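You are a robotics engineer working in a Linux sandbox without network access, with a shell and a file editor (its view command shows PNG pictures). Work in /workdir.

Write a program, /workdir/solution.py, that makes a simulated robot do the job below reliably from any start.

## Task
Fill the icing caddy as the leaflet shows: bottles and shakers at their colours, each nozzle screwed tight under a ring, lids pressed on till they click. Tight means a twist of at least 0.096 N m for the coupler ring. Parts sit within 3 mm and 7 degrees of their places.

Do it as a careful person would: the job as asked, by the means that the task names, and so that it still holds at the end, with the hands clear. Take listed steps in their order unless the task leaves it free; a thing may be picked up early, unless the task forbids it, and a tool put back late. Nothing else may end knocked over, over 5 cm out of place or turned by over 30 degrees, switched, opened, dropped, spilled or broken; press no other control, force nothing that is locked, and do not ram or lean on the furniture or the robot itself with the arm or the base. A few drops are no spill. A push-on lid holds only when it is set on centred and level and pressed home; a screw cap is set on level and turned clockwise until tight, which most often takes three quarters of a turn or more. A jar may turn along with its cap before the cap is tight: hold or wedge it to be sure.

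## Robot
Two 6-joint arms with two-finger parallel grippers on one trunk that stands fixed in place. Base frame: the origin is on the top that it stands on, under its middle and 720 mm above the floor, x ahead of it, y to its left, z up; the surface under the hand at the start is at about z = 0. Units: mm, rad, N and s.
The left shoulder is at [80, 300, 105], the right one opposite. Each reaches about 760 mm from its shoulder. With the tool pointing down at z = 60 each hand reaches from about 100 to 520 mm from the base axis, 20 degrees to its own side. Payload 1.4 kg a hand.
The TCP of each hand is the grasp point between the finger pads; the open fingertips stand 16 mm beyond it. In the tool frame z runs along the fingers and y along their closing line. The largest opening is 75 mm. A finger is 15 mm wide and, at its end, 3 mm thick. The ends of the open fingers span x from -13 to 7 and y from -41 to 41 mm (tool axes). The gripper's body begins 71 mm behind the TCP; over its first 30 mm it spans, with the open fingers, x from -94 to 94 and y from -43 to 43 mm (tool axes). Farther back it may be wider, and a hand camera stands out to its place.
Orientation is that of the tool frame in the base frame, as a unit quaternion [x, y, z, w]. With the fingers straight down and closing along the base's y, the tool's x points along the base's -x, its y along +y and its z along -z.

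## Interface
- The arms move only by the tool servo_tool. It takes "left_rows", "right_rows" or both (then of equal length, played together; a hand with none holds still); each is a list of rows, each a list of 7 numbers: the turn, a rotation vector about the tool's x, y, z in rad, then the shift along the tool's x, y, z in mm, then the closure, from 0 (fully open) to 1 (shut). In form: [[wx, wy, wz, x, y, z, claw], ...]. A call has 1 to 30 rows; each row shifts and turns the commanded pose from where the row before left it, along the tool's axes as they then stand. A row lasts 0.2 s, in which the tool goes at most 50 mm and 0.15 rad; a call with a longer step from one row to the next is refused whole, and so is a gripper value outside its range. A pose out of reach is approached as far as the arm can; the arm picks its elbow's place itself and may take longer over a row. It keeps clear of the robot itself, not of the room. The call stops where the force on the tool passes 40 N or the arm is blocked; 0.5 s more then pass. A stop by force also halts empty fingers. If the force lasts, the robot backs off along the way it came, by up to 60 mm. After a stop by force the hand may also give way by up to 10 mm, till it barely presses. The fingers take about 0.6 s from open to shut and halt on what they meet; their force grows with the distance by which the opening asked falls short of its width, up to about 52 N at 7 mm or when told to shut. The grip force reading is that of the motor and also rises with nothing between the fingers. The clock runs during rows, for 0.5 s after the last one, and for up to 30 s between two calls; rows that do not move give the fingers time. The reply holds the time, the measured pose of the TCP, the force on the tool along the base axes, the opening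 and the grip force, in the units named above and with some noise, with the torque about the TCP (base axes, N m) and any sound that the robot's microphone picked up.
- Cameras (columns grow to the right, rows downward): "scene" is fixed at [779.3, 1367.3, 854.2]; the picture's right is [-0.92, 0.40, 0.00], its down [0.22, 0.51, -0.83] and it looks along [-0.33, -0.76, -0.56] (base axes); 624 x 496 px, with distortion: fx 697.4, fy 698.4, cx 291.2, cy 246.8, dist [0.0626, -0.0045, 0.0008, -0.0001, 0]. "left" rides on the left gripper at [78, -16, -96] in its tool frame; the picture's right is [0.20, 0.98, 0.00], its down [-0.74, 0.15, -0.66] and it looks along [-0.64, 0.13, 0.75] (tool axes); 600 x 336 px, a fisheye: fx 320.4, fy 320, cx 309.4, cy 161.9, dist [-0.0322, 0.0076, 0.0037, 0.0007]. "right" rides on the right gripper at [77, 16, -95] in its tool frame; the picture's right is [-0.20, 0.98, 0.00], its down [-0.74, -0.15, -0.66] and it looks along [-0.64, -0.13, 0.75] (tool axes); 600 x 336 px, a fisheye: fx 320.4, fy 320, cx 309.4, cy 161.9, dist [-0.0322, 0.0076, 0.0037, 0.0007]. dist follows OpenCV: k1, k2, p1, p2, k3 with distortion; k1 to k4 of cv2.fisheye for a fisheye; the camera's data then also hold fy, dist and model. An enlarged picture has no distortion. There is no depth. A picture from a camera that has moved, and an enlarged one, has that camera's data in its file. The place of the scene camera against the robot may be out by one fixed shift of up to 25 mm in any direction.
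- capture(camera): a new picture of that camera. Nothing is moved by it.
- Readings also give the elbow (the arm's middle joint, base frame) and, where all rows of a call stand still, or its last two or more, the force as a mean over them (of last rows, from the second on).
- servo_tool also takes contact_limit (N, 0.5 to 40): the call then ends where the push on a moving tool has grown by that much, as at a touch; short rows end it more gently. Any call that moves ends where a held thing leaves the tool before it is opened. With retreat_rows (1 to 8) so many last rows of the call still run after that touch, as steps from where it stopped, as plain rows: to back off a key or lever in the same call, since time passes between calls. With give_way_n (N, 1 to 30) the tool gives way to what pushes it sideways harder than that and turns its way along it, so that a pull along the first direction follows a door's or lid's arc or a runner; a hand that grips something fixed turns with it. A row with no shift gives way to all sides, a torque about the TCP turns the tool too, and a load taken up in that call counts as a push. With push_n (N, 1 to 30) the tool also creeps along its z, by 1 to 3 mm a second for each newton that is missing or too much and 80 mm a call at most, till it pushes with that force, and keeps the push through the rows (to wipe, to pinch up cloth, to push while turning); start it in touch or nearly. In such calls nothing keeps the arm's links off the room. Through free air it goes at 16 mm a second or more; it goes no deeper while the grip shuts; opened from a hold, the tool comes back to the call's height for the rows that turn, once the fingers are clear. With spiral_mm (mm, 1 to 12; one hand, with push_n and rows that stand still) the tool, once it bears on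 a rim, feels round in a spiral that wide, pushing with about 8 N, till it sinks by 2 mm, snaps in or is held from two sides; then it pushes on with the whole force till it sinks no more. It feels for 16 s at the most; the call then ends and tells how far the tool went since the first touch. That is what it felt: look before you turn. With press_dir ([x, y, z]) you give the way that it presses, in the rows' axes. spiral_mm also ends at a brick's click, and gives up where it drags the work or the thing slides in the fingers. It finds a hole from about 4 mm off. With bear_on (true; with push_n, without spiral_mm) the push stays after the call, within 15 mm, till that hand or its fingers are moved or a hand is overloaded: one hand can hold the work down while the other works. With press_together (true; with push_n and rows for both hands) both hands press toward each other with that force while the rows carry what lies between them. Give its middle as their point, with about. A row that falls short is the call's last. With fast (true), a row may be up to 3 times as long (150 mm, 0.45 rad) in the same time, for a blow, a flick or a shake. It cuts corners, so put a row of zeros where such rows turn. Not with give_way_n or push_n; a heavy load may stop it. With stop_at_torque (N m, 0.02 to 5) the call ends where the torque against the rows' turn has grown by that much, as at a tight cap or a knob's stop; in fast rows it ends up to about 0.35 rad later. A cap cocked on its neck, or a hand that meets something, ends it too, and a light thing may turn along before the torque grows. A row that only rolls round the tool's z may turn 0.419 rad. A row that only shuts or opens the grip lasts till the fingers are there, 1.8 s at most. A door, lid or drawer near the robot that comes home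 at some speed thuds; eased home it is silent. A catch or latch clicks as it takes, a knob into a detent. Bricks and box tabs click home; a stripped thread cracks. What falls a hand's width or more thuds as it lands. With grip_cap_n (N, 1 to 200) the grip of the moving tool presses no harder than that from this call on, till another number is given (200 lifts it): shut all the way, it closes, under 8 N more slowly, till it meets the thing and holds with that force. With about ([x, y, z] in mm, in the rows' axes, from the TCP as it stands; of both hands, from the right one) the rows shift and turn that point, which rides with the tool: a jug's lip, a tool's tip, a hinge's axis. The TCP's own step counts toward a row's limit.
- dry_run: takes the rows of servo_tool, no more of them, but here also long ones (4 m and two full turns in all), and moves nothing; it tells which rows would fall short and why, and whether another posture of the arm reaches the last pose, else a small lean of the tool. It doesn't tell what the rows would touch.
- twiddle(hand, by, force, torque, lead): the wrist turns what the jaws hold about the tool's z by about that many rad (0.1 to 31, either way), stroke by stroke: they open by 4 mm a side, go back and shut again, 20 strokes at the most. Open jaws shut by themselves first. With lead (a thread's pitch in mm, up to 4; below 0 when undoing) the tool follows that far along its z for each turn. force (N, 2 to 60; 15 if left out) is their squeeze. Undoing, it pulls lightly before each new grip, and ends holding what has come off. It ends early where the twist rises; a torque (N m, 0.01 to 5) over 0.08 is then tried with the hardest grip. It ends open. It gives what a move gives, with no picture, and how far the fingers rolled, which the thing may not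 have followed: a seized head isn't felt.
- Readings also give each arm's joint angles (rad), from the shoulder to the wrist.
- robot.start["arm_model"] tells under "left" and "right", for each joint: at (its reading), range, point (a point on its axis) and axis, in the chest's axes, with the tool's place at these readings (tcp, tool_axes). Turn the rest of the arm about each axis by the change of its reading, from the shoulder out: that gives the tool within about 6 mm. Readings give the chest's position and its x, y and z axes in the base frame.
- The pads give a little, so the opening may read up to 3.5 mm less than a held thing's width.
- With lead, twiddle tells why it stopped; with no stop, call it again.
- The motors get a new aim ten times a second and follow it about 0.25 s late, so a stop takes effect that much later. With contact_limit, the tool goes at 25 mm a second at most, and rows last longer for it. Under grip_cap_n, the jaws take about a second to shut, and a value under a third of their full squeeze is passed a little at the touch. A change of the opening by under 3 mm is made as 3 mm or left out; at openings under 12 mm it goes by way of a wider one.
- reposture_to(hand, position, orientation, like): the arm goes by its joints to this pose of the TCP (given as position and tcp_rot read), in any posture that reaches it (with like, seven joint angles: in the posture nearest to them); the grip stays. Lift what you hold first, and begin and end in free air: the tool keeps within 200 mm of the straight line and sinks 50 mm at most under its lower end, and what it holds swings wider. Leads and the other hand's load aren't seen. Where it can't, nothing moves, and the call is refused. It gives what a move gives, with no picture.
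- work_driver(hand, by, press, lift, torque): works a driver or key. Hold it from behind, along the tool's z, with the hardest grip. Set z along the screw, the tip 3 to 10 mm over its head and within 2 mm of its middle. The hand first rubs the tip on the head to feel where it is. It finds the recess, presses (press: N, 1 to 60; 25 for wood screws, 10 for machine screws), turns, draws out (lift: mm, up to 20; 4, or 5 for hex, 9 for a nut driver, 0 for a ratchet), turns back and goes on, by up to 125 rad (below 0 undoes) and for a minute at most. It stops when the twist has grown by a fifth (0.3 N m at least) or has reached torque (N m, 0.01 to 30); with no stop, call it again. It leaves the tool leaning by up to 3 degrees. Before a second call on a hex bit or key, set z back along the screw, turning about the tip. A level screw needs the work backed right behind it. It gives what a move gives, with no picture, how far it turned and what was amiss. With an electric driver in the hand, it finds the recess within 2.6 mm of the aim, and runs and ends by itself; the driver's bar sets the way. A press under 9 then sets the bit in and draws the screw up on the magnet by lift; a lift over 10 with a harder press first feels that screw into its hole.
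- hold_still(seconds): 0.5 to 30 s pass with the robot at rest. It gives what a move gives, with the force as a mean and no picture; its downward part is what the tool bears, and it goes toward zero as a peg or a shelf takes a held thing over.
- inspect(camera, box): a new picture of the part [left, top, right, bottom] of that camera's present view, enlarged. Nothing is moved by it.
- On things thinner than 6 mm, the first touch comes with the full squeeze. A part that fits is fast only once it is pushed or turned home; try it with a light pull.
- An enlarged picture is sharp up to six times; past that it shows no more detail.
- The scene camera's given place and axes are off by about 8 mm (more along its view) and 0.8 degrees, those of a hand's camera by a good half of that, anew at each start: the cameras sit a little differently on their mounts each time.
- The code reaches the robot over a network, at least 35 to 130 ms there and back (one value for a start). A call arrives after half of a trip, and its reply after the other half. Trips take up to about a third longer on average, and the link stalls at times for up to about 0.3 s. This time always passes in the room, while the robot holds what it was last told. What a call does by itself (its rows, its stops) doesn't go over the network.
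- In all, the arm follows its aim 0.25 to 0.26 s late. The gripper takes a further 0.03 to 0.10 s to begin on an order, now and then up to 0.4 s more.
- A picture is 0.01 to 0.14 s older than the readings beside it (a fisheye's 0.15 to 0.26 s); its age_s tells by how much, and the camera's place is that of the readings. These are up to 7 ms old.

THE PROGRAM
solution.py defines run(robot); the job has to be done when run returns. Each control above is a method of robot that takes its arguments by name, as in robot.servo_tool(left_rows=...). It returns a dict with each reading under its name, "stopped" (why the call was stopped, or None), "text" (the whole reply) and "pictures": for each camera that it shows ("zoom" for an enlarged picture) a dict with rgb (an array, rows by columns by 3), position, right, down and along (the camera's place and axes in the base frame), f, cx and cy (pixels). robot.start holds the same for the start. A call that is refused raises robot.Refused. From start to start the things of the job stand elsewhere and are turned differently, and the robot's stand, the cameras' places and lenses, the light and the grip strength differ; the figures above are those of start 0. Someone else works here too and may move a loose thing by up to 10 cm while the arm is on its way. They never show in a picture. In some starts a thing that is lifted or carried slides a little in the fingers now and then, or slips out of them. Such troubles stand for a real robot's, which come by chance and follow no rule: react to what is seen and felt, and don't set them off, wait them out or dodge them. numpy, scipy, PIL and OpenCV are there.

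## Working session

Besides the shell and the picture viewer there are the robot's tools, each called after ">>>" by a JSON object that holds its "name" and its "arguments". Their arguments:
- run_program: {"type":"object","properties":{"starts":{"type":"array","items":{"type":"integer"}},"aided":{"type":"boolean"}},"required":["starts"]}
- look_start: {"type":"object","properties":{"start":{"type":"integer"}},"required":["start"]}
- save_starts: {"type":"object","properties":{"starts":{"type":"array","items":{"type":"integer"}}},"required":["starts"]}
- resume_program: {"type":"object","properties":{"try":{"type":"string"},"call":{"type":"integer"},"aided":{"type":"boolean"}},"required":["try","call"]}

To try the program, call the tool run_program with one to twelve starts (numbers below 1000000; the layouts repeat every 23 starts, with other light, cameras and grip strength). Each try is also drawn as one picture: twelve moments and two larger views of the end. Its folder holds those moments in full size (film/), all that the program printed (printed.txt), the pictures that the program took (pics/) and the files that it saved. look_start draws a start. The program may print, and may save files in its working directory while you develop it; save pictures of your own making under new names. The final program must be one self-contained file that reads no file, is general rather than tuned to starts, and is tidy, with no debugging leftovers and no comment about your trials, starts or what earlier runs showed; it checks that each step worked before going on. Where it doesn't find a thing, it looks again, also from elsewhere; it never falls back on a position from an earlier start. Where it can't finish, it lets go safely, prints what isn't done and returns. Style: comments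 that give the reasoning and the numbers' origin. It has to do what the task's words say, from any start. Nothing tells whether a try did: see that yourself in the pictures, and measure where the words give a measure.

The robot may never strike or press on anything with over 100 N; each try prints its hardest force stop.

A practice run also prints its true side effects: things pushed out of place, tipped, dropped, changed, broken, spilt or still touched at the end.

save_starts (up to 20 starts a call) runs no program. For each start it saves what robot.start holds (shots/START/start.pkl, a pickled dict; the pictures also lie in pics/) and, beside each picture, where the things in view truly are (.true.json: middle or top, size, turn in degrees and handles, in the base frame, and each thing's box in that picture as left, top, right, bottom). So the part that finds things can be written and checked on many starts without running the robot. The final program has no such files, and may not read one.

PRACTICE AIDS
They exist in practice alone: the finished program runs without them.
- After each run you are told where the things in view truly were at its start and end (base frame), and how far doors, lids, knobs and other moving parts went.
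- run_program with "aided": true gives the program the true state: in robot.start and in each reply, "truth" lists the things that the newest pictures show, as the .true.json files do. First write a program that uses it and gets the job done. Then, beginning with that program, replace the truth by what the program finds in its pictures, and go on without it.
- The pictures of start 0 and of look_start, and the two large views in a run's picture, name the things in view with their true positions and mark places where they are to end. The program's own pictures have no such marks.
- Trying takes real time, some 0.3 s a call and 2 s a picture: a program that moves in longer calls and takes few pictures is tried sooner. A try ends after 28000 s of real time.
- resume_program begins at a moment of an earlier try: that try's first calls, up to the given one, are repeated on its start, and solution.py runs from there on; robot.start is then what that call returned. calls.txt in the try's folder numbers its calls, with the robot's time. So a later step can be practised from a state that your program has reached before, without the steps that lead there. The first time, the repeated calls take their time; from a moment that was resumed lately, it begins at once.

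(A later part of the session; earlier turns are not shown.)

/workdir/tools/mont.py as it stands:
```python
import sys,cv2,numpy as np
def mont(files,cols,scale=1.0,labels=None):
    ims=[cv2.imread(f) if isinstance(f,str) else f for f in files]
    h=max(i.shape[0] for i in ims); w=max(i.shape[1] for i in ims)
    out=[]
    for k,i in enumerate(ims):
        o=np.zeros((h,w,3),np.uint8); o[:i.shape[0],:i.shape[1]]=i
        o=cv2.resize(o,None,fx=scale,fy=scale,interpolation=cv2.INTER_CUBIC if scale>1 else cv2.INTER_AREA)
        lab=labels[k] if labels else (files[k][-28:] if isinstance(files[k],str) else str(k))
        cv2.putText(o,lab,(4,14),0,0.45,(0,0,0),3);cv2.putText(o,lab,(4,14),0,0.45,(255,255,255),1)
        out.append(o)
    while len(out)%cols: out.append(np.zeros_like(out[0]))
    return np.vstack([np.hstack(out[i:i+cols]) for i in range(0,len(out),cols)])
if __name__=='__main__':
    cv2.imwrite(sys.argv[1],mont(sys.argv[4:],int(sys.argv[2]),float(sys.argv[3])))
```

>>> {"name": "run_program", "arguments": {"starts": [2,7,16,17,6,19]}}

```text
start 2: the program ran to its end; ended at 1594 s after 882 calls; force stops 0; side effects: none; picture: runs/032_start2/film.png
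truly, at the start (base frame, mm): sprinkle shaker middle [164.0, -66.0, 32.0], turned 176.0 degrees; icing bottle middle [290.0, -145.0, 49.0], turned -90.0 degrees; icing nozzle middle [139.0, -336.0, 19.0], turned -51.0 degrees; icing bottle middle [394.0, -134.0, 49.0], turned -47.0 degrees; icing nozzle middle [138.0, -468.0, 19.0], turned -156.0 degrees; icing bottle middle [290.0, -60.0, 49.0], turned -90.0 degrees; icing nozzle middle [218.0, -524.0, 22.0], turned 13.0 degrees; icing bottle middle [362.0, -30.0, 49.0], turned -145.0 degrees; icing nozzle middle [111.0, -574.0, 8.0], turned -94.0 degrees; sprinkle shaker middle [229.0, -89.0, 32.0], turned -156.0 degrees; sprinkle shaker middle [182.0, -265.0, 32.0], turned 169.0 degrees; coupler ring middle [260.0, -665.0, 14.0], turned -90.0 degrees; coupler ring middle [260.0, -735.0, 14.0], turned -90.0 degrees; coupler ring middle [163.0, -662.0, 14.0], turned -94.0 degrees; coupler ring middle [45.0, -623.0, 8.0], turned 88.0 degrees; shaker lid middle [330.0, -665.0, 13.0], turned -90.0 degrees
truly, at the end (base frame, mm): sprinkle shaker middle [284.0, -485.0, 38.0], turned 11.0 degrees; icing bottle middle [349.0, -390.0, 55.0], turned -91.0 degrees; icing nozzle middle [348.0, -580.0, 106.0], turned -26.0 degrees; icing bottle middle [348.0, -454.0, 55.0], turned 180.0 degrees; icing nozzle middle [348.0, -454.0, 106.0], turned -130.0 degrees; icing bottle middle [348.0, -518.0, 55.0], turned 90.0 degrees; icing nozzle middle [349.0, -389.0, 106.0], turned 146.0 degrees; icing bottle middle [348.0, -581.0, 55.0], turned 90.0 degrees; icing nozzle middle [348.0, -518.0, 106.0], turned 15.0 degrees; sprinkle shaker middle [286.0, -421.0, 38.0], turned 58.0 degrees; sprinkle shaker middle [285.0,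 -549.0, 38.0], turned 103.0 degrees; coupler ring middle [348.0, -518.0, 88.0], turned -51.0 degrees; coupler ring middle [348.0, -581.0, 88.0], turned -61.0 degrees; coupler ring middle [348.0, -454.0, 88.0], turned -44.0 degrees; coupler ring middle [349.0, -390.0, 88.0], turned 172.0 degrees; shaker lid middle [286.0, -421.0, 63.0], turned -75.0 degrees
a nozzle is no longer where it was
the nozzle is not to be seen in the fingers
undone 0 cpu 74

start 7: the program ran to its end; ended at 1440 s after 798 calls; force stops 0; side effects: none; picture: runs/032_start7/film.png
truly, at the start (base frame, mm): sprinkle shaker middle [205.0, -30.0, 32.0], turned -90.0 degrees; icing bottle middle [309.0, -145.0, 49.0], turned -118.0 degrees; icing nozzle middle [135.0, -316.0, 16.0], turned -64.0 degrees; icing bottle middle [399.0, -129.0, 49.0], turned 28.0 degrees; icing nozzle middle [61.0, -470.0, 16.0], turned 156.0 degrees; icing bottle middle [264.0, -69.0, 49.0], turned 49.0 degrees; icing nozzle middle [152.0, -528.0, 22.0], turned 54.0 degrees; icing bottle middle [375.0, -60.0, 49.0], turned -90.0 degrees; icing nozzle middle [108.0, -622.0, 16.0], turned 180.0 degrees; sprinkle shaker middle [168.0, -83.0, 32.0], turned -142.0 degrees; sprinkle shaker middle [201.0, -261.0, 32.0], turned -109.0 degrees; coupler ring middle [260.0, -665.0, 14.0], turned -90.0 degrees; coupler ring middle [260.0, -735.0, 14.0], turned -90.0 degrees; coupler ring middle [178.0, -594.0, 14.0], turned -77.0 degrees; coupler ring middle [210.0, -760.0, 14.0], turned 1.0 degrees; shaker lid middle [330.0, -665.0, 13.0], turned -90.0 degrees
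truly, at the end (base frame, mm): sprinkle shaker middle [284.0, -485.0, 38.0], turned 126.0 degrees; icing bottle middle [349.0, -389.0, 55.0], turned 178.0 degrees; icing nozzle middle [349.0, -581.0, 106.0], turned 45.0 degrees; icing bottle middle [348.0, -454.0, 55.0], turned -90.0 degrees; icing nozzle middle [348.0, -454.0, 106.0], turned 139.0 degrees; icing bottle middle [349.0, -517.0, 55.0], turned -3.0 degrees; icing nozzle middle [349.0, -517.0, 106.0], turned 72.0 degrees; icing bottle middle [349.0, -581.0, 55.0], turned -180.0 degrees; icing nozzle middle [349.0, -389.0, 106.0], turned -111.0 degrees; sprinkle shaker middle [285.0, -421.0, 38.0], turned 65.0 degrees; sprinkle shaker middle [284.0, -549.0, 38.0], turned 95.0 degrees; coupler ring middle [348.0, -454.0, 88.0], turned -47.0 degrees; coupler ring middle [349.0, -517.0, 88.0], turned -110.0 degrees; coupler ring middle [349.0, -389.0, 88.0], turned -18.0 degrees; coupler ring middle [349.0, -581.0, 88.0], turned 21.0 degrees; shaker lid middle [285.0, -421.0, 63.0], turned -60.0 degrees
undone 0 cpu 52

start 16: the program ran to its end; ended at 1834 s after 1089 calls; force stops 0; side effects: none; picture: runs/032_start16/film.png
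truly, at the start (base frame, mm): sprinkle shaker middle [615.0, 651.0, 32.0], turned -86.0 degrees; icing bottle middle [525.0, 433.0, 49.0], turned -108.0 degrees; icing nozzle middle [294.0, 428.0, 16.0], turned 123.0 degrees; icing bottle middle [720.0, 382.0, 49.0], turned -129.0 degrees; icing nozzle middle [302.0, 330.0, 22.0], turned -132.0 degrees; icing bottle middle [651.0, 567.0, 49.0], turned 150.0 degrees; icing nozzle middle [253.0, 313.0, 22.0], turned 34.0 degrees; icing bottle middle [700.0, 471.0, 49.0], turned 55.0 degrees; icing nozzle middle [264.0, 247.0, 22.0], turned -91.0 degrees; sprinkle shaker middle [569.0, 562.0, 32.0], turned -135.0 degrees; sprinkle shaker middle [449.0, 463.0, 32.0], turned 162.0 degrees; coupler ring middle [209.0, 124.0, 14.0], turned -135.0 degrees; coupler ring middle [159.0, 74.0, 14.0], turned -135.0 degrees; coupler ring middle [139.0, 198.0, 14.0], turned -167.0 degrees; coupler ring middle [110.0, 124.0, 14.0], turned -135.0 degrees; shaker lid middle [284.0, 54.0, 13.0], turned -23.0 degrees
truly, at the end (base frame, mm): sprinkle shaker middle [353.0, 234.0, 38.0], turned -11.0 degrees; icing bottle middle [467.0, 256.0, 55.0], turned -137.0 degrees; icing nozzle middle [467.0, 256.0, 106.0], turned 84.0 degrees; icing bottle middle [422.0, 210.0, 55.0], turned -135.0 degrees; icing nozzle middle [422.0, 211.0, 106.0], turned -170.0 degrees; icing bottle middle [376.0, 164.0, 55.0], turned 45.0 degrees; icing nozzle middle [331.0, 120.0, 106.0], turned 28.0 degrees; icing bottle middle [331.0, 120.0, 55.0], turned -46.0 degrees; icing nozzle middle [377.0, 164.0, 106.0], turned -163.0 degrees; sprinkle shaker middle [399.0, 278.0, 38.0], turned -176.0 degrees; sprinkle shaker middle [308.0, 188.0, 38.0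], turned -98.0 degrees; coupler ring middle [422.0, 210.0, 88.0], turned -102.0 degrees; coupler ring middle [467.0, 256.0, 88.0], turned -68.0 degrees; coupler ring middle [331.0, 120.0, 88.0], turned -82.0 degrees; coupler ring middle [376.0, 164.0, 88.0], turned 6.0 degrees; shaker lid middle [353.0, 234.0, 63.0], turned 115.0 degrees
the bottle is not to be seen in the fingers
the arm met something on its way
the lid is not to be seen in the fingers
undone 0 cpu 65

start 17: the program ran to its end; ended at 1758 s after 1030 calls; force stops 0; side effects: none; picture: runs/032_start17/film.png
truly, at the start (base frame, mm): sprinkle shaker middle [580.0, 577.0, 32.0], turned 125.0 degrees; icing bottle middle [517.0, 361.0, 49.0], turned 126.0 degrees; icing nozzle middle [391.0, 406.0, 19.0], turned -171.0 degrees; icing bottle middle [658.0, 339.0, 49.0], turned -135.0 degrees; icing nozzle middle [219.0, 348.0, 16.0], turned -173.0 degrees; icing bottle middle [665.0, 502.0, 49.0], turned -97.0 degrees; icing nozzle middle [148.0, 270.0, 16.0], turned 48.0 degrees; icing bottle middle [716.0, 437.0, 49.0], turned 21.0 degrees; icing nozzle middle [239.0, 223.0, 22.0], turned -54.0 degrees; sprinkle shaker middle [558.0, 524.0, 32.0], turned 118.0 degrees; sprinkle shaker middle [473.0, 456.0, 32.0], turned 25.0 degrees; coupler ring middle [209.0, 53.0, 14.0], turned -135.0 degrees; coupler ring middle [159.0, 4.0, 14.0], turned -135.0 degrees; coupler ring middle [185.0, 204.0, 11.0], turned 22.0 degrees; coupler ring middle [117.0, 80.0, 14.0], turned 93.0 degrees; shaker lid middle [258.0, 19.0, 13.0], turned 16.0 degrees
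truly, at the end (base frame, mm): sprinkle shaker middle [353.0, 162.0, 38.0], turned 135.0 degrees; icing bottle middle [467.0, 184.0, 55.0], turned 45.0 degrees; icing nozzle middle [421.0, 140.0, 106.0], turned -148.0 degrees; icing bottle middle [421.0, 140.0, 55.0], turned -136.0 degrees; icing nozzle middle [467.0, 184.0, 106.0], turned -156.0 degrees; icing bottle middle [376.0, 94.0, 55.0], turned -135.0 degrees; icing nozzle middle [330.0, 50.0, 106.0], turned -136.0 degrees; icing bottle middle [330.0, 49.0, 55.0], turned -45.0 degrees; icing nozzle middle [376.0, 94.0, 106.0], turned -95.0 degrees; sprinkle shaker middle [398.0, 208.0, 38.0], turned 111.0 degrees; sprinkle shaker middle [308.0, 118.0, 38.0], turned 131.0 degrees; coupler ring middle [421.0, 140.0, 88.0], turned -103.0 degrees; coupler ring middle [467.0, 184.0, 88.0], turned -76.0 degrees; coupler ring middle [330.0, 49.0, 88.0], turned -35.0 degrees; coupler ring middle [376.0, 94.0, 88.0], turned -146.0 degrees; shaker lid middle [353.0, 162.0, 63.0], turned 180.0 degrees
the bottle is not to be seen in the fingers
the bottle is not to be seen in the fingers
undone 0 cpu 62

start 6: the program ran to its end; ended at 1712 s after 1002 calls; force stops 0; side effects: none; picture: runs/032_start6/film.png
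truly, at the start (base frame, mm): sprinkle shaker middle [482.0, 540.0, 16.0], turned -129.0 degrees; icing bottle middle [598.0, 400.0, 49.0], turned -135.0 degrees; icing nozzle middle [381.0, 342.0, 22.0], turned 144.0 degrees; icing bottle middle [699.0, 330.0, 49.0], turned 172.0 degrees; icing nozzle middle [313.0, 298.0, 22.0], turned -146.0 degrees; icing bottle middle [658.0, 460.0, 49.0], turned -135.0 degrees; icing nozzle middle [232.0, 248.0, 19.0], turned 37.0 degrees; icing bottle middle [718.0, 400.0, 49.0], turned -135.0 degrees; icing nozzle middle [218.0, 138.0, 22.0], turned -25.0 degrees; sprinkle shaker middle [589.0, 486.0, 32.0], turned -89.0 degrees; sprinkle shaker middle [460.0, 346.0, 32.0], turned -174.0 degrees; coupler ring middle [220.0, 43.0, 14.0], turned 112.0 degrees; coupler ring middle [159.0, 4.0, 14.0], turned -135.0 degrees; coupler ring middle [149.0, 280.0, 8.0], turned 35.0 degrees; coupler ring middle [125.0, 54.0, 14.0], turned -115.0 degrees; shaker lid middle [289.0, -5.0, 13.0], turned -127.0 degrees
truly, at the end (base frame, mm): sprinkle shaker middle [353.0, 162.0, 38.0], turned -145.0 degrees; icing bottle middle [467.0, 184.0, 55.0], turned 134.0 degrees; icing nozzle middle [467.0, 184.0, 106.0], turned 124.0 degrees; icing bottle middle [421.0, 140.0, 55.0], turned 135.0 degrees; icing nozzle middle [376.0, 94.0, 106.0], turned -176.0 degrees; icing bottle middle [376.0, 94.0, 55.0], turned 135.0 degrees; icing nozzle middle [331.0, 48.0, 106.0], turned -36.0 degrees; icing bottle middle [331.0, 49.0, 55.0], turned 134.0 degrees; icing nozzle middle [421.0, 139.0, 106.0], turned -1.0 degrees; sprinkle shaker middle [398.0, 208.0, 38.0], turned -54.0 degrees; sprinkle shaker middle [308.0, 118.0, 38.0], turned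 -126.0 degrees; coupler ring middle [421.0, 140.0, 88.0], turned 176.0 degrees; coupler ring middle [467.0, 184.0, 88.0], turned -75.0 degrees; coupler ring middle [331.0, 49.0, 88.0], turned -143.0 degrees; coupler ring middle [376.0, 94.0, 88.0], turned 4.0 degrees; shaker lid middle [353.0, 162.0, 63.0], turned 30.0 degrees
undone 0 cpu 65

start 19: the program ran to its end; ended at 1429 s after 767 calls; force stops 0; side effects: none; picture: runs/032_start19/film.png
truly, at the start (base frame, mm): sprinkle shaker middle [89.0, 14.0, 26.0], turned -99.0 degrees; icing bottle middle [261.0, -188.0, 49.0], turned -172.0 degrees; icing nozzle middle [170.0, -327.0, 22.0], turned 179.0 degrees; icing bottle middle [405.0, -134.0, 49.0], turned -117.0 degrees; icing nozzle middle [139.0, -405.0, 19.0], turned -49.0 degrees; icing nozzle middle [151.0, -538.0, 22.0], turned -54.0 degrees; icing bottle middle [352.0, -43.0, 49.0], turned 6.0 degrees; icing nozzle middle [170.0, -589.0, 22.0], turned 44.0 degrees; sprinkle shaker middle [9.0, -99.0, 26.0], turned 122.0 degrees; sprinkle shaker middle [165.0, -214.0, 32.0], turned 135.0 degrees; coupler ring middle [269.0, -672.0, 14.0], turned -105.0 degrees; coupler ring middle [260.0, -735.0, 14.0], turned -90.0 degrees; coupler ring middle [19.0, -693.0, 8.0], turned 26.0 degrees; coupler ring middle [205.0, -756.0, 14.0], turned 157.0 degrees; shaker lid middle [330.0, -665.0, 13.0], turned -90.0 degrees; shaker lid middle [330.0, -735.0, 13.0], turned -90.0 degrees
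truly, at the end (base frame, mm): sprinkle shaker middle [285.0, -485.0, 38.0], turned 107.0 degrees; icing bottle middle [350.0, -390.0, 55.0], turned -180.0 degrees; icing nozzle middle [348.0, -518.0, 106.0], turned -55.0 degrees; icing bottle middle [349.0, -454.0, 55.0], turned 89.0 degrees; icing nozzle middle [348.0, -581.0, 106.0], turned 154.0 degrees; icing bottle middle [348.0, -518.0, 55.0], turned -90.0 degrees; icing nozzle middle [350.0, -390.0, 106.0], turned 39.0 degrees; icing bottle middle [348.0, -582.0, 55.0], turned -91.0 degrees; icing nozzle middle [349.0, -454.0, 106.0], turned -168.0 degrees; sprinkle shaker middle [285.0, -549.0, 38.0], turned 162.0 degrees; sprinkle shaker middle [285.0, -421.0, 38.0], turned 48.0 degrees; coupler ring middle [349.0, -454.0, 88.0], turned -61.0 degrees; coupler ring middle [348.0, -518.0, 88.0], turned -109.0 degrees; coupler ring middle [350.0, -390.0, 88.0], turned 97.0 degrees; coupler ring middle [348.0, -582.0, 88.0], turned -173.0 degrees; shaker lid middle [285.0, -421.0, 63.0], turned -40.0 degrees
a nozzle is no longer where it was
undone 0 cpu 52
```

```bash
cd /workdir; grep -n "TROUBLE\|cpu" runs/032_*/log.txt | cut -c1-170; cat tools/L.sh
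```

```text
runs/032_start16/log.txt:296:56 cpu 16.411708457 {'bottle': 4, 'nozzle': 4, 'ring': 4, 'shaker': 3, 'lid': 3}
runs/032_start16/log.txt:395:118 TROUBLE the bottle is not to be seen in the fingers
runs/032_start16/log.txt:431:141 TROUBLE the arm met something on its way
runs/032_start16/log.txt:1786:1049 TROUBLE the lid is not to be seen in the fingers
runs/032_start17/log.txt:288:65 cpu 17.397777542 {'bottle': 4, 'nozzle': 4, 'ring': 4, 'shaker': 3, 'lid': 3}
runs/032_start17/log.txt:517:210 TROUBLE the bottle is not to be seen in the fingers
runs/032_start17/log.txt:566:239 TROUBLE the bottle is not to be seen in the fingers
runs/032_start19/log.txt:317:58 cpu 17.265352951 {'bottle': 4, 'nozzle': 4, 'ring': 4, 'shaker': 3, 'lid': 3}
runs/032_start19/log.txt:461:145 TROUBLE a nozzle is no longer where it was
runs/032_start2/log.txt:521:116 cpu 30.280645151 {'bottle': 4, 'nozzle': 4, 'ring': 4, 'shaker': 3, 'lid': 3}
runs/032_start2/log.txt:695:227 TROUBLE a nozzle is no longer where it was
runs/032_start2/log.txt:783:267 TROUBLE the nozzle is not to be seen in the fingers
runs/032_start6/log.txt:343:72 cpu 18.673394467 {'bottle': 4, 'nozzle': 4, 'ring': 4, 'shaker': 3, 'lid': 3}
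runs/032_start7/log.txt:382:78 cpu 20.756425172 {'bottle': 4, 'nozzle': 4, 'ring': 4, 'shaker': 3, 'lid': 3}
#!/bin/bash
# L.sh RUN from to [filter-out]
awk -v a=$2 -v b=$3 '$1>=a && $1<=b' /workdir/runs/$1/log.txt | grep -v -E "${4:-ZZZ}|0.00 0.00 rot" | sed -E 's/ +/ /g; s/\[ /[/g; s/, /,/g' | cut -c1-${W:-140}
```

```bash
cd /workdir && stat -c '%y %n' runs/031_start4/log.txt runs/032_*/log.txt runs/032_*/ck/$(ls runs/032_start2/ck | sort -n | head -1) exp/resume.txt 2>/dev/null | cut -c12-19,36-; W=150 tools/L.sh 032_start16 96 145 "guess|route"
```

```text
19:39:45 runs/031_start4/log.txt
20:39:31 runs/032_start16/log.txt
20:37:06 runs/032_start17/log.txt
20:26:50 runs/032_start19/log.txt
20:29:49 runs/032_start2/log.txt
20:35:15 runs/032_start6/log.txt
20:24:47 runs/032_start7/log.txt
19:47:24 runs/032_start2/ck/116.pkl
18:50:56 exp/resume.txt
98 move [-4. -7. 17. -29. 2. 2.] t 128.5 F [-0.5,0.6,-0.4] M [0.03,-0.04,-0.02] open 36.2 gf 0.1 
99 fit bottle 0.68 0.64 rot [-0.1 -0.6 0.1] xyz [0.4 1.4 -0.9]
99 CHECKPOINT 99
99 colours [0.47,0.0,0.51,0.63,0.45,0.08,0.03,0.43,0.69]
99 colours [0.47,0.0,0.51,0.63,0.45,0.08,0.03,0.43,0.69]
99 PLAN green bottle 1.7 at [539.4 372. 6. ] lean 0 w 40 q [0.15,0.87,0.85,1.2,-0.09,-0.33] tilt 15 halt None
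100 move [4. 8. -72. 10. 5. 3.] t 132.9 F [-0.7,0.0,1.1] M [-0.03,0.01,-0.02] open 52.2 gf 0.0 
101 fit bottle 0.82 0.73 rot [0.4 1.2 -0.9] xyz [-3.4 0.2 0.1]
102 move [-1. -3. 1. -23. 1. 4.] t 136.2 F [-2.2,0.4,-0.7] M [0.01,0.02,-0.05] open 52.2 gf 0.1 
103 move [3. -3. -7. -6. -2. -3.] t 140.0 F [-0.8,-0.3,-0.5] M [-0.05,0.02,-0.06] open 52.2 gf 0.1 
104 fit bottle 0.62 1.00 rot [0. -0.2 -0.1] xyz [1.4 -0.9 -0.3]
104 pickmiss rot [0.2 -1. 0.1] xyz [4.2 -1.1 4.3]
105 move [-2. -3. 2. -5. 3. 1.] t 143.6 F [2.8,0.8,1.0] M [0.01,0.01,0.02] open 52.2 gf 0.0 
106 fit bottle 0.59 1.00 rot [-0.1 0.1 -0.2] xyz [0.8 0.4 0.3]
106 pickmiss rot [-0.1 -0.4 -0.2] xyz [1.2 -1.6 0.8]
107 grip t 145.3 F [1.2,-0.1,0.0] M [0.0,0.02,0.02] open 39.8 gf 26.8 
108 move [-2. 2. -0. -0. -2. -2.] t 148.3 F [-3.6,-0.7,-2.4] M [-0.02,-0.02,0.02] open 39.8 gf 25.6 
109 fit bottle 0.62 0.96 rot [-0.1 -0.3 0.4] xyz [0.3 -0.1 -0.4]
110 move [0. 10. 3. -3. -0. 1.] t 153.4 F [1.3,0.3,-0.2] M [0.02,-0.01,0.03] open 39.8 gf 26.7 
111 fit bottle 0.64 0.96 rot [-0.1 -0. 0.1] xyz [0.1 0. -0.1]
111 fit Caddy 0.64 0.18 rot [0.2 0.1 -0.2] xyz [-0.7 0.4 0.1]
112 move [3. -0. 18. -12. 2. -0.] t 156.1 F [-0.2,-0.5,-0.9] M [0.03,0.05,0.04] open 39.8 gf 26.5 
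113 fit bottle 0.66 0.96 rot [0.2 0.3 -0.2] xyz [0. -0.2 -0.4]
113 fit Caddy 0.64 0.20 rot [0.1 0. -0.1] xyz [-0.3 0.1 -0.1]
113 hover rot [0.2 0.5 0.4] xyz [-1.8 1.7 22.5]
114 move [-1. -10. 2. 3. -2. 0.] t 158.9 F [0.1,-0.4,-0.6] M [-0.01,0.0,0.07] open 39.8 gf 26.2 
115 fit bottle 0.60 0.96 rot [0.1 -0.3 0.2] xyz [-0. -0. -0.]
115 fit Caddy 0.64 0.17 rot [0.2 0. -0. ] xyz [-0.2 -0.3 -0.3]
115 hover rot [-0. -0.2 -0.3] xyz [-0.7 0.2 30.1]
116 move [-0. -27. -32. 10. 11. -11.] t 162.6 F [-1.0,-1.6,10.3] M [0.22,0.19,0.01] open 39.8 gf 26.1 
117 fit bottle 0.13 0.96 rot [0.6 1. -0.5] xyz [-0.1 0.2 -0.3]
117 fit bottle 0.13 0.96 rot [0.6 1. -0.5] xyz [-0.1 0.2 -0.3]
118 fit bottle 0.37 0.97 rot [13.1 2.3 1.7] xyz [2.1 -4.1 -11.1]
118 fit bottle 0.37 0.97 rot [13.1 2.3 1.7] xyz [2.1 -4.1 -11.1]
118 TROUBLE the bottle is not to be seen in the fingers
119 move [0. 2. 12. -4. 3. 3.] t 165.4 F [-1.6,0.7,-2.3] M [0.0,-0.04,0.01] open 39.8 gf 25.9 
120 move [-2. -2. -0. 6. -3. -1.] t 170.8 F [0.0,-0.4,-0.4] M [0.01,-0.01,-0.05] open 39.8 gf 26.1 
121 fit bottle 0.33 0.97 rot [13. 2.4 1.5] xyz [2.1 -4. -11.2]
121 fit bottle 0.33 0.97 rot [13. 2.4 1.5] xyz [2.1 -4. -11.2]
122 fit bottle 0.29 0.97 rot [13. 2.5 1.5] xyz [2.1 -4. -11.2]
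122 fit bottle 0.29 0.97 rot [13. 2.5 1.5] xyz [2.1 -4. -11.2]
123 move [-1. 2. -11. 2. 1. 2.] t 174.2 F [2.8,-0.1,-0.2] M [-0.02,0.01,0.05] open 39.8 gf 26.9 
124 move [-2. 7. -21. 12. 0. -2.] t 177.3 F [2.7,1.2,0.7] M [0.01,-0.01,-0.03] open 39.8 gf 26.3 
124 down [541. 371.8 5.8] 0
127 move [-5. 0. -18. -10. -1. -2.] t 183.0 F [2.2,1.8,0.7] M [0.01,0.0,0.01] open 51.8 gf 0.0 
128 fit bottle 0.82 0.66 rot [0.1 3.8 -2.3] xyz [2.4 -8.4 -14.9]
129 move [10. -5. 20. -5. -4. 7.] t 186.5 F [1.2,0.6,1.0] M [0.04,-0.01,0.0] open 0.0 gf 0.1 
130 fit Caddy 0.84 0.92 rot [0.2 -0.1 0.4] xyz [0.3 -0.6 -0.2]
130 fit bottle 0.65 0.82 rot [0.4 -0.2 -0. ] xyz [0.1 0. 0.6]
130 CHECKPOINT 130
130 colours [0.47,0.0,0.51,0.63,0.45,0.08,0.03,0.43,0.69]
130 colours [0.47,0.0,0.51,0.63,0.45,0.08,0.03,0.43,0.69]
130 PLAN green bottle 1.6 at [527. 369. 6.] lean 0 w 40 q [0.15,0.79,1.0,1.13,-0.02,-0.08] tilt 15 halt None
131 move [1. -3. -11. 5. 4. -4.] t 191.2 F [0.5,-0.9,-0.5] M [-0.06,0.01,0.02] open 51.8 gf 0.1 
132 fit bottle 0.78 0.86 rot [0.4 -0. -0.1] xyz [0.4 -1.9 -2.2]
133 move [-4. 11. -7. 1. -3. 2.] t 194.3 F [3.8,1.4,0.9] M [-0.01,0.03,0.03] open 51.8 gf 0.1 
134 move [-1. 8. -6. 8. 3. -1.] t 197.0 F [3.7,1.1,0.8] M [-0.02,0.02,-0.03] open 51.8 gf 0.0 
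135 fit bottle 0.64 1.00 rot [-0.2 -0.1 0. ] xyz [-0.3 -0.5 -0.8]
135 pickmiss rot [-0.1 0.6 0. ] xyz [-0.1 -0. -1.8]
136 move [-3. 8. -10. 10. 0. -5.] t 199.7 F [3.4,0.0,0.3] M [-0.01,0.01,0.02] open 51.8 gf 0.1 
137 fit bottle 0.67 1.00 rot [-0.3 -0.1 -0.2] xyz [1.5 -0. -0.1]
137 pickmiss rot [-0.2 0.4 0.2] xyz [0.1 -1.9 -0.8]
138 grip t 201.4 F [3.4,0.0,1.1] M [0.01,0.07,0.0] open 39.8 gf 20.8 
139 move [-3. 2. 19. -12. -1. -1.] t 203.3 F [-3.3,-1.5,-2.2] M [0.01,-0.04,0.02] open 39.8 gf 20.4 
140 fit bottle 0.63 0.96 rot [-0.5 -0.2 0.2] xyz [0. 0.2 0.1]
141 move [383. 327. -717. 328. -80. -323.] t 205.4 F [0.0,0.0,-1.1] M [0.01,-0.04,0.05] open 20.0 gf 0.1 stopped in row 6 (left hand): the held thing 
141 TROUBLE the arm met something on its way
143 move [-1. -2. -26. 14. -3. 0.] t 209.5 F [-1.2,0.8,-0.8] M [-0.02,0.01,0.04] open 0.0 gf 0.1 
144 move [-1. -19. 14. -1. -8. -0.] t 213.1 F [2.3,0.0,1.1] M [0.07,-0.05,0.0] open 0.0 gf 0.1 
145 fit Caddy 0.84 0.93 rot [-0.2 0. -0.3] xyz [0.1 1.2 0.5]
145 fit bottle 0.67 0.83 rot [0.3 -0.1 -0. ] xyz [0.1 0.1 0.6]
145 CHECKPOINT 145
```

```bash
cd /workdir && grep -h "^141 " runs/032_start16/log.txt | cut -c100-400; W=150 tools/L.sh 032_start16 145 175 "guess|route|colours|move"; echo; W=150 tools/L.sh 032_start16 1036 1060 "guess|route|fit (Caddy|nozzle|ring|bottle)"; python3 tools/mont.py v/a.png 4 1 runs/032_start16/fits/11[578]_bottle*.jpg runs/032_start16/fits/104[5-9]_lid*.jpg
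```

```text
pen 20.0 gf 0.1 stopped in row 6 (left hand): the held thing left the tool; the commanded pose is now the measured one stopped in row 6 (left hand): the held thing left the tool; the commanded pose is now the measured one

145 fit Caddy 0.84 0.93 rot [-0.2 0. -0.3] xyz [0.1 1.2 0.5]
145 fit bottle 0.67 0.83 rot [0.3 -0.1 -0. ] xyz [0.1 0.1 0.6]
145 CHECKPOINT 145
147 fit Caddy 0.87 0.19 rot [0.1 -0.1 -0. ] xyz [-0.3 -0.5 -0.5]
147 fit Board 0.83 0.21 rot [-0.1 0. -0.1] xyz [0.7 0.6 0.5]
147 fit shaker 0.67 1.00 rot [-0.3 0.1 -0.4] xyz [1.1 1. 1. ]
147 fit bottle 0.79 0.17 rot [-0. -0. -0.] xyz [-0.5 -0.2 0.1]
148 found bottle [523.1 333.3 48.9] 0 0.84 [52. 81. 27.]
149 PLAN green bottle 1.6 at [523.1 333.2 5.9] lean 0 w 40 q [0.07,0.75,1.06,1.11,-0.05,-0.21] tilt 14 halt None
151 fit bottle 0.75 0.87 rot [0.2 -0. 0.1] xyz [-0.4 0.2 1. ]
154 fit bottle 0.65 1.00 rot [-0.4 0.2 0.1] xyz [0. -0. -0.1]
154 pickmiss rot [-0.1 0.5 -0.1] xyz [-0.3 -0.7 -2.7]
156 fit bottle 0.68 1.00 rot [-0.1 0.1 -0. ] xyz [0.2 -0.6 0.3]
156 pickmiss rot [0. -0.5 0. ] xyz [0.6 -0.2 4.2]
158 fit bottle 0.67 1.00 rot [-0.1 0.1 -0. ] xyz [0. 0.2 -0. ]
158 pickmiss rot [0.1 -0.4 0. ] xyz [0.6 -0.4 2.5]
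159 grip t 235.4 F [0.3,-0.7,3.2] M [0.02,0.11,0.01] open 39.8 gf 21.9 
161 fit bottle 0.62 0.96 rot [-0.1 -0. 0. ] xyz [-0. -0.1 0.2]
163 fit bottle 0.10 0.96 rot [-0.1 -0.1 0.1] xyz [-0.1 -0.3 0.7]
163 fit bottle 0.10 0.96 rot [-0.1 -0.1 0.1] xyz [-0.1 -0.3 0.7]
163 fit Caddy 0.66 0.18 rot [0. 0.1 -0.1] xyz [-0.9 0.5 0.5]
164 fit bottle 0.69 0.96 rot [-3.6 -0.6 -0.6] xyz [-0.4 -4.3 6.6]
164 fit Caddy 0.69 0.18 rot [0.1 0. 0. ] xyz [-0.1 -0. -0.1]
166 fit bottle 0.71 0.96 rot [-0. -0.1 0. ] xyz [-0.1 0. 0.1]
166 fit Caddy 0.71 0.17 rot [0.1 -0. -0.1] xyz [-0.7 -0.2 -0.1]
166 hover rot [0.1 0. 0.1] xyz [-0.9 0.5 27.6]
168 fit bottle 0.70 0.85 rot [0.1 0.4 -0.3] xyz [0. -0.1 -0.2]
168 pushed rot [0. -0. 0.6] xyz [0.1 0.6 -0.5]
172 fit Caddy 0.77 0.08 rot [0.1 0. -0.1] xyz [-0.6 -0.2 -0.2]
172 fit bottle 0.76 0.86 rot [0.4 0.4 -0.3] xyz [0.3 -0.6 0.2]
172 placed [True,True] rot [-0.4 0.3 90.5] xyz [-0.2 -0.3 -0.6]
172 CHECKPOINT 172
172 PLAN orange bottle 11.8 at [718.8 460. 6. ] lean 0 w 24.6 q [0.25,1.03,0.75,0.4,0.06,0.05] tilt 56 halt (array([539.4,371.8,6. ]),0)
174 fit bottle 0.61 0.55 rot [0.2 -2.4 -0.3] xyz [-0.5 0.7 0.7]

1036 reply t 1749.8 F [-2.0,0.1,20.4] M [0.04,0.0,0.04] open 33.0 gf 51.7 heard: snap
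1039 move [-0. 3. -1. 1. -1. 2.] t 1754.1 F [-1.0,-1.1,-0.8] M [0.01,-0.02,0.03] open 47.0 gf 0.1 
1040 fit lid 0.82 1.00 rot [-0. -0. 0.1] xyz [-0.3 -0.8 0.8]
1040 placed [True,None,True] rot [0. -0. 85.] xyz [-0.2 -0.1 0.1]
1040 CHECKPOINT 1040
1040 PLAN lid of the brown shaker 9.8 at [286.1 -99.9 3.7] lean 11 w 34.5 q [-0.96,0.38,1.93,0.18,0.35,0.39] tilt 43 halt (array([204.4,49.5,13.3]),25
1041 move [1. -15. 10. 4. 2. -2.] t 1761.8 F [-0.4,-0.8,1.0] M [0.0,0.03,0.02] open 47.0 gf 0.0 
1042 fit lid 0.56 1.00 rot [-0.3 0.2 0.1] xyz [-0.5 0.2 -2. ]
1043 move [-3. -4. -1. 8. -0. -3.] t 1763.8 F [0.2,0.2,1.3] M [0.04,0.01,0.06] open 47.0 gf 0.0 
1044 move [2. -3. 5. -2. -1. 4.] t 1765.8 F [0.8,0.0,1.0] M [0.01,0.03,0.05] open 47.0 gf 0.0 
1045 fit lid 0.85 1.00 rot [-0.3 -0. 0. ] xyz [0.2 -0.5 1.3]
1045 pickmiss rot [0.3 -0.1 -0.2] xyz [-1. 1.8 0.4]
1046 grip t 1767.2 F [0.3,0.1,0.8] M [0.05,0.0,0.02] open 33.8 gf 20.8 
1047 move [2. 0. 10. -11. 3. -0.] t 1769.2 F [-0.6,0.5,-1.1] M [-0.02,-0.01,-0.02] open 33.8 gf 26.0 
1048 fit lid 0.32 0.89 rot [2.1 0.8 -1.1] xyz [0.2 0.1 -0.1]
1048 fit lid 0.32 0.89 rot [2.1 0.8 -1.1] xyz [0.2 0.1 -0.1]
1049 fit lid 0.17 0.94 rot [-2.7 -20.7 -2.9] xyz [-0.4 3.4 -0.4]
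1049 fit lid 0.17 0.94 rot [-2.7 -20.7 -2.9] xyz [-0.4 3.4 -0.4]
1049 TROUBLE the lid is not to be seen in the fingers
1050 move [1. 4. -1. 1. 2. 5.] t 1771.7 F [-0.7,-0.7,-1.2] M [-0.03,0.0,0.03] open 33.8 gf 26.2 
1051 move [-4. -4. -6. -7. 5. -3.] t 1774.7 F [1.1,-1.9,0.3] M [0.0,0.02,-0.05] open 33.8 gf 25.8 
1052 fit lid 0.83 0.94 rot [2.4 -27.7 -7.6] xyz [-0.4 1.3 1.7]
1053 move [-1. 4. 6. -2. 6. -1.] t 1780.4 F [-0.5,2.9,-0.9] M [-0.01,-0.04,-0.04] open 33.8 gf 26.1 
1054 move [4. -7. -4. 14. 7. 3.] t 1782.3 F [-1.5,0.4,4.2] M [-0.04,0.07,-0.05] open 33.8 gf 25.7 
1054 down [255.7 -3.5 13.5] 25
1057 move [2. -0. -4. 9. 0. 2.] t 1786.6 F [-0.6,0.9,-1.0] M [-0.02,0.0,-0.04] open 46.8 gf 0.0 
1058 fit lid 0.85 1.00 rot [-2.7 -12.2 3.9] xyz [-1.2 1.2 -1. ]
1059 move [-4. 5. -15. 5. -12. -3.] t 1791.7 F [0.5,-0.4,-1.4] M [0.04,-0.02,0.01] open 0.0 gf 0.1 
1060 fit shaker 0.81 0.85 rot [-0. -0.4 -0.1] xyz [0.9 -0.2 0.8]
1060 fit lid 0.66 1.00 rot [0.1 -0. -0.1] xyz [0.4 0.4 0.9]
1060 fit lid 0.66 1.00 rot [0.1 0. -0.1] xyz [0.1 0.1 0.4]
1060 CHECKPOINT 1060
1060 PLAN lid of the brown shaker 2.2 at [254.6 -3.9 6. ] lean 0 w 34.5 q [-0.94,0.55,1.54,1.06,0.01,-0.5] tilt 1 halt None
```

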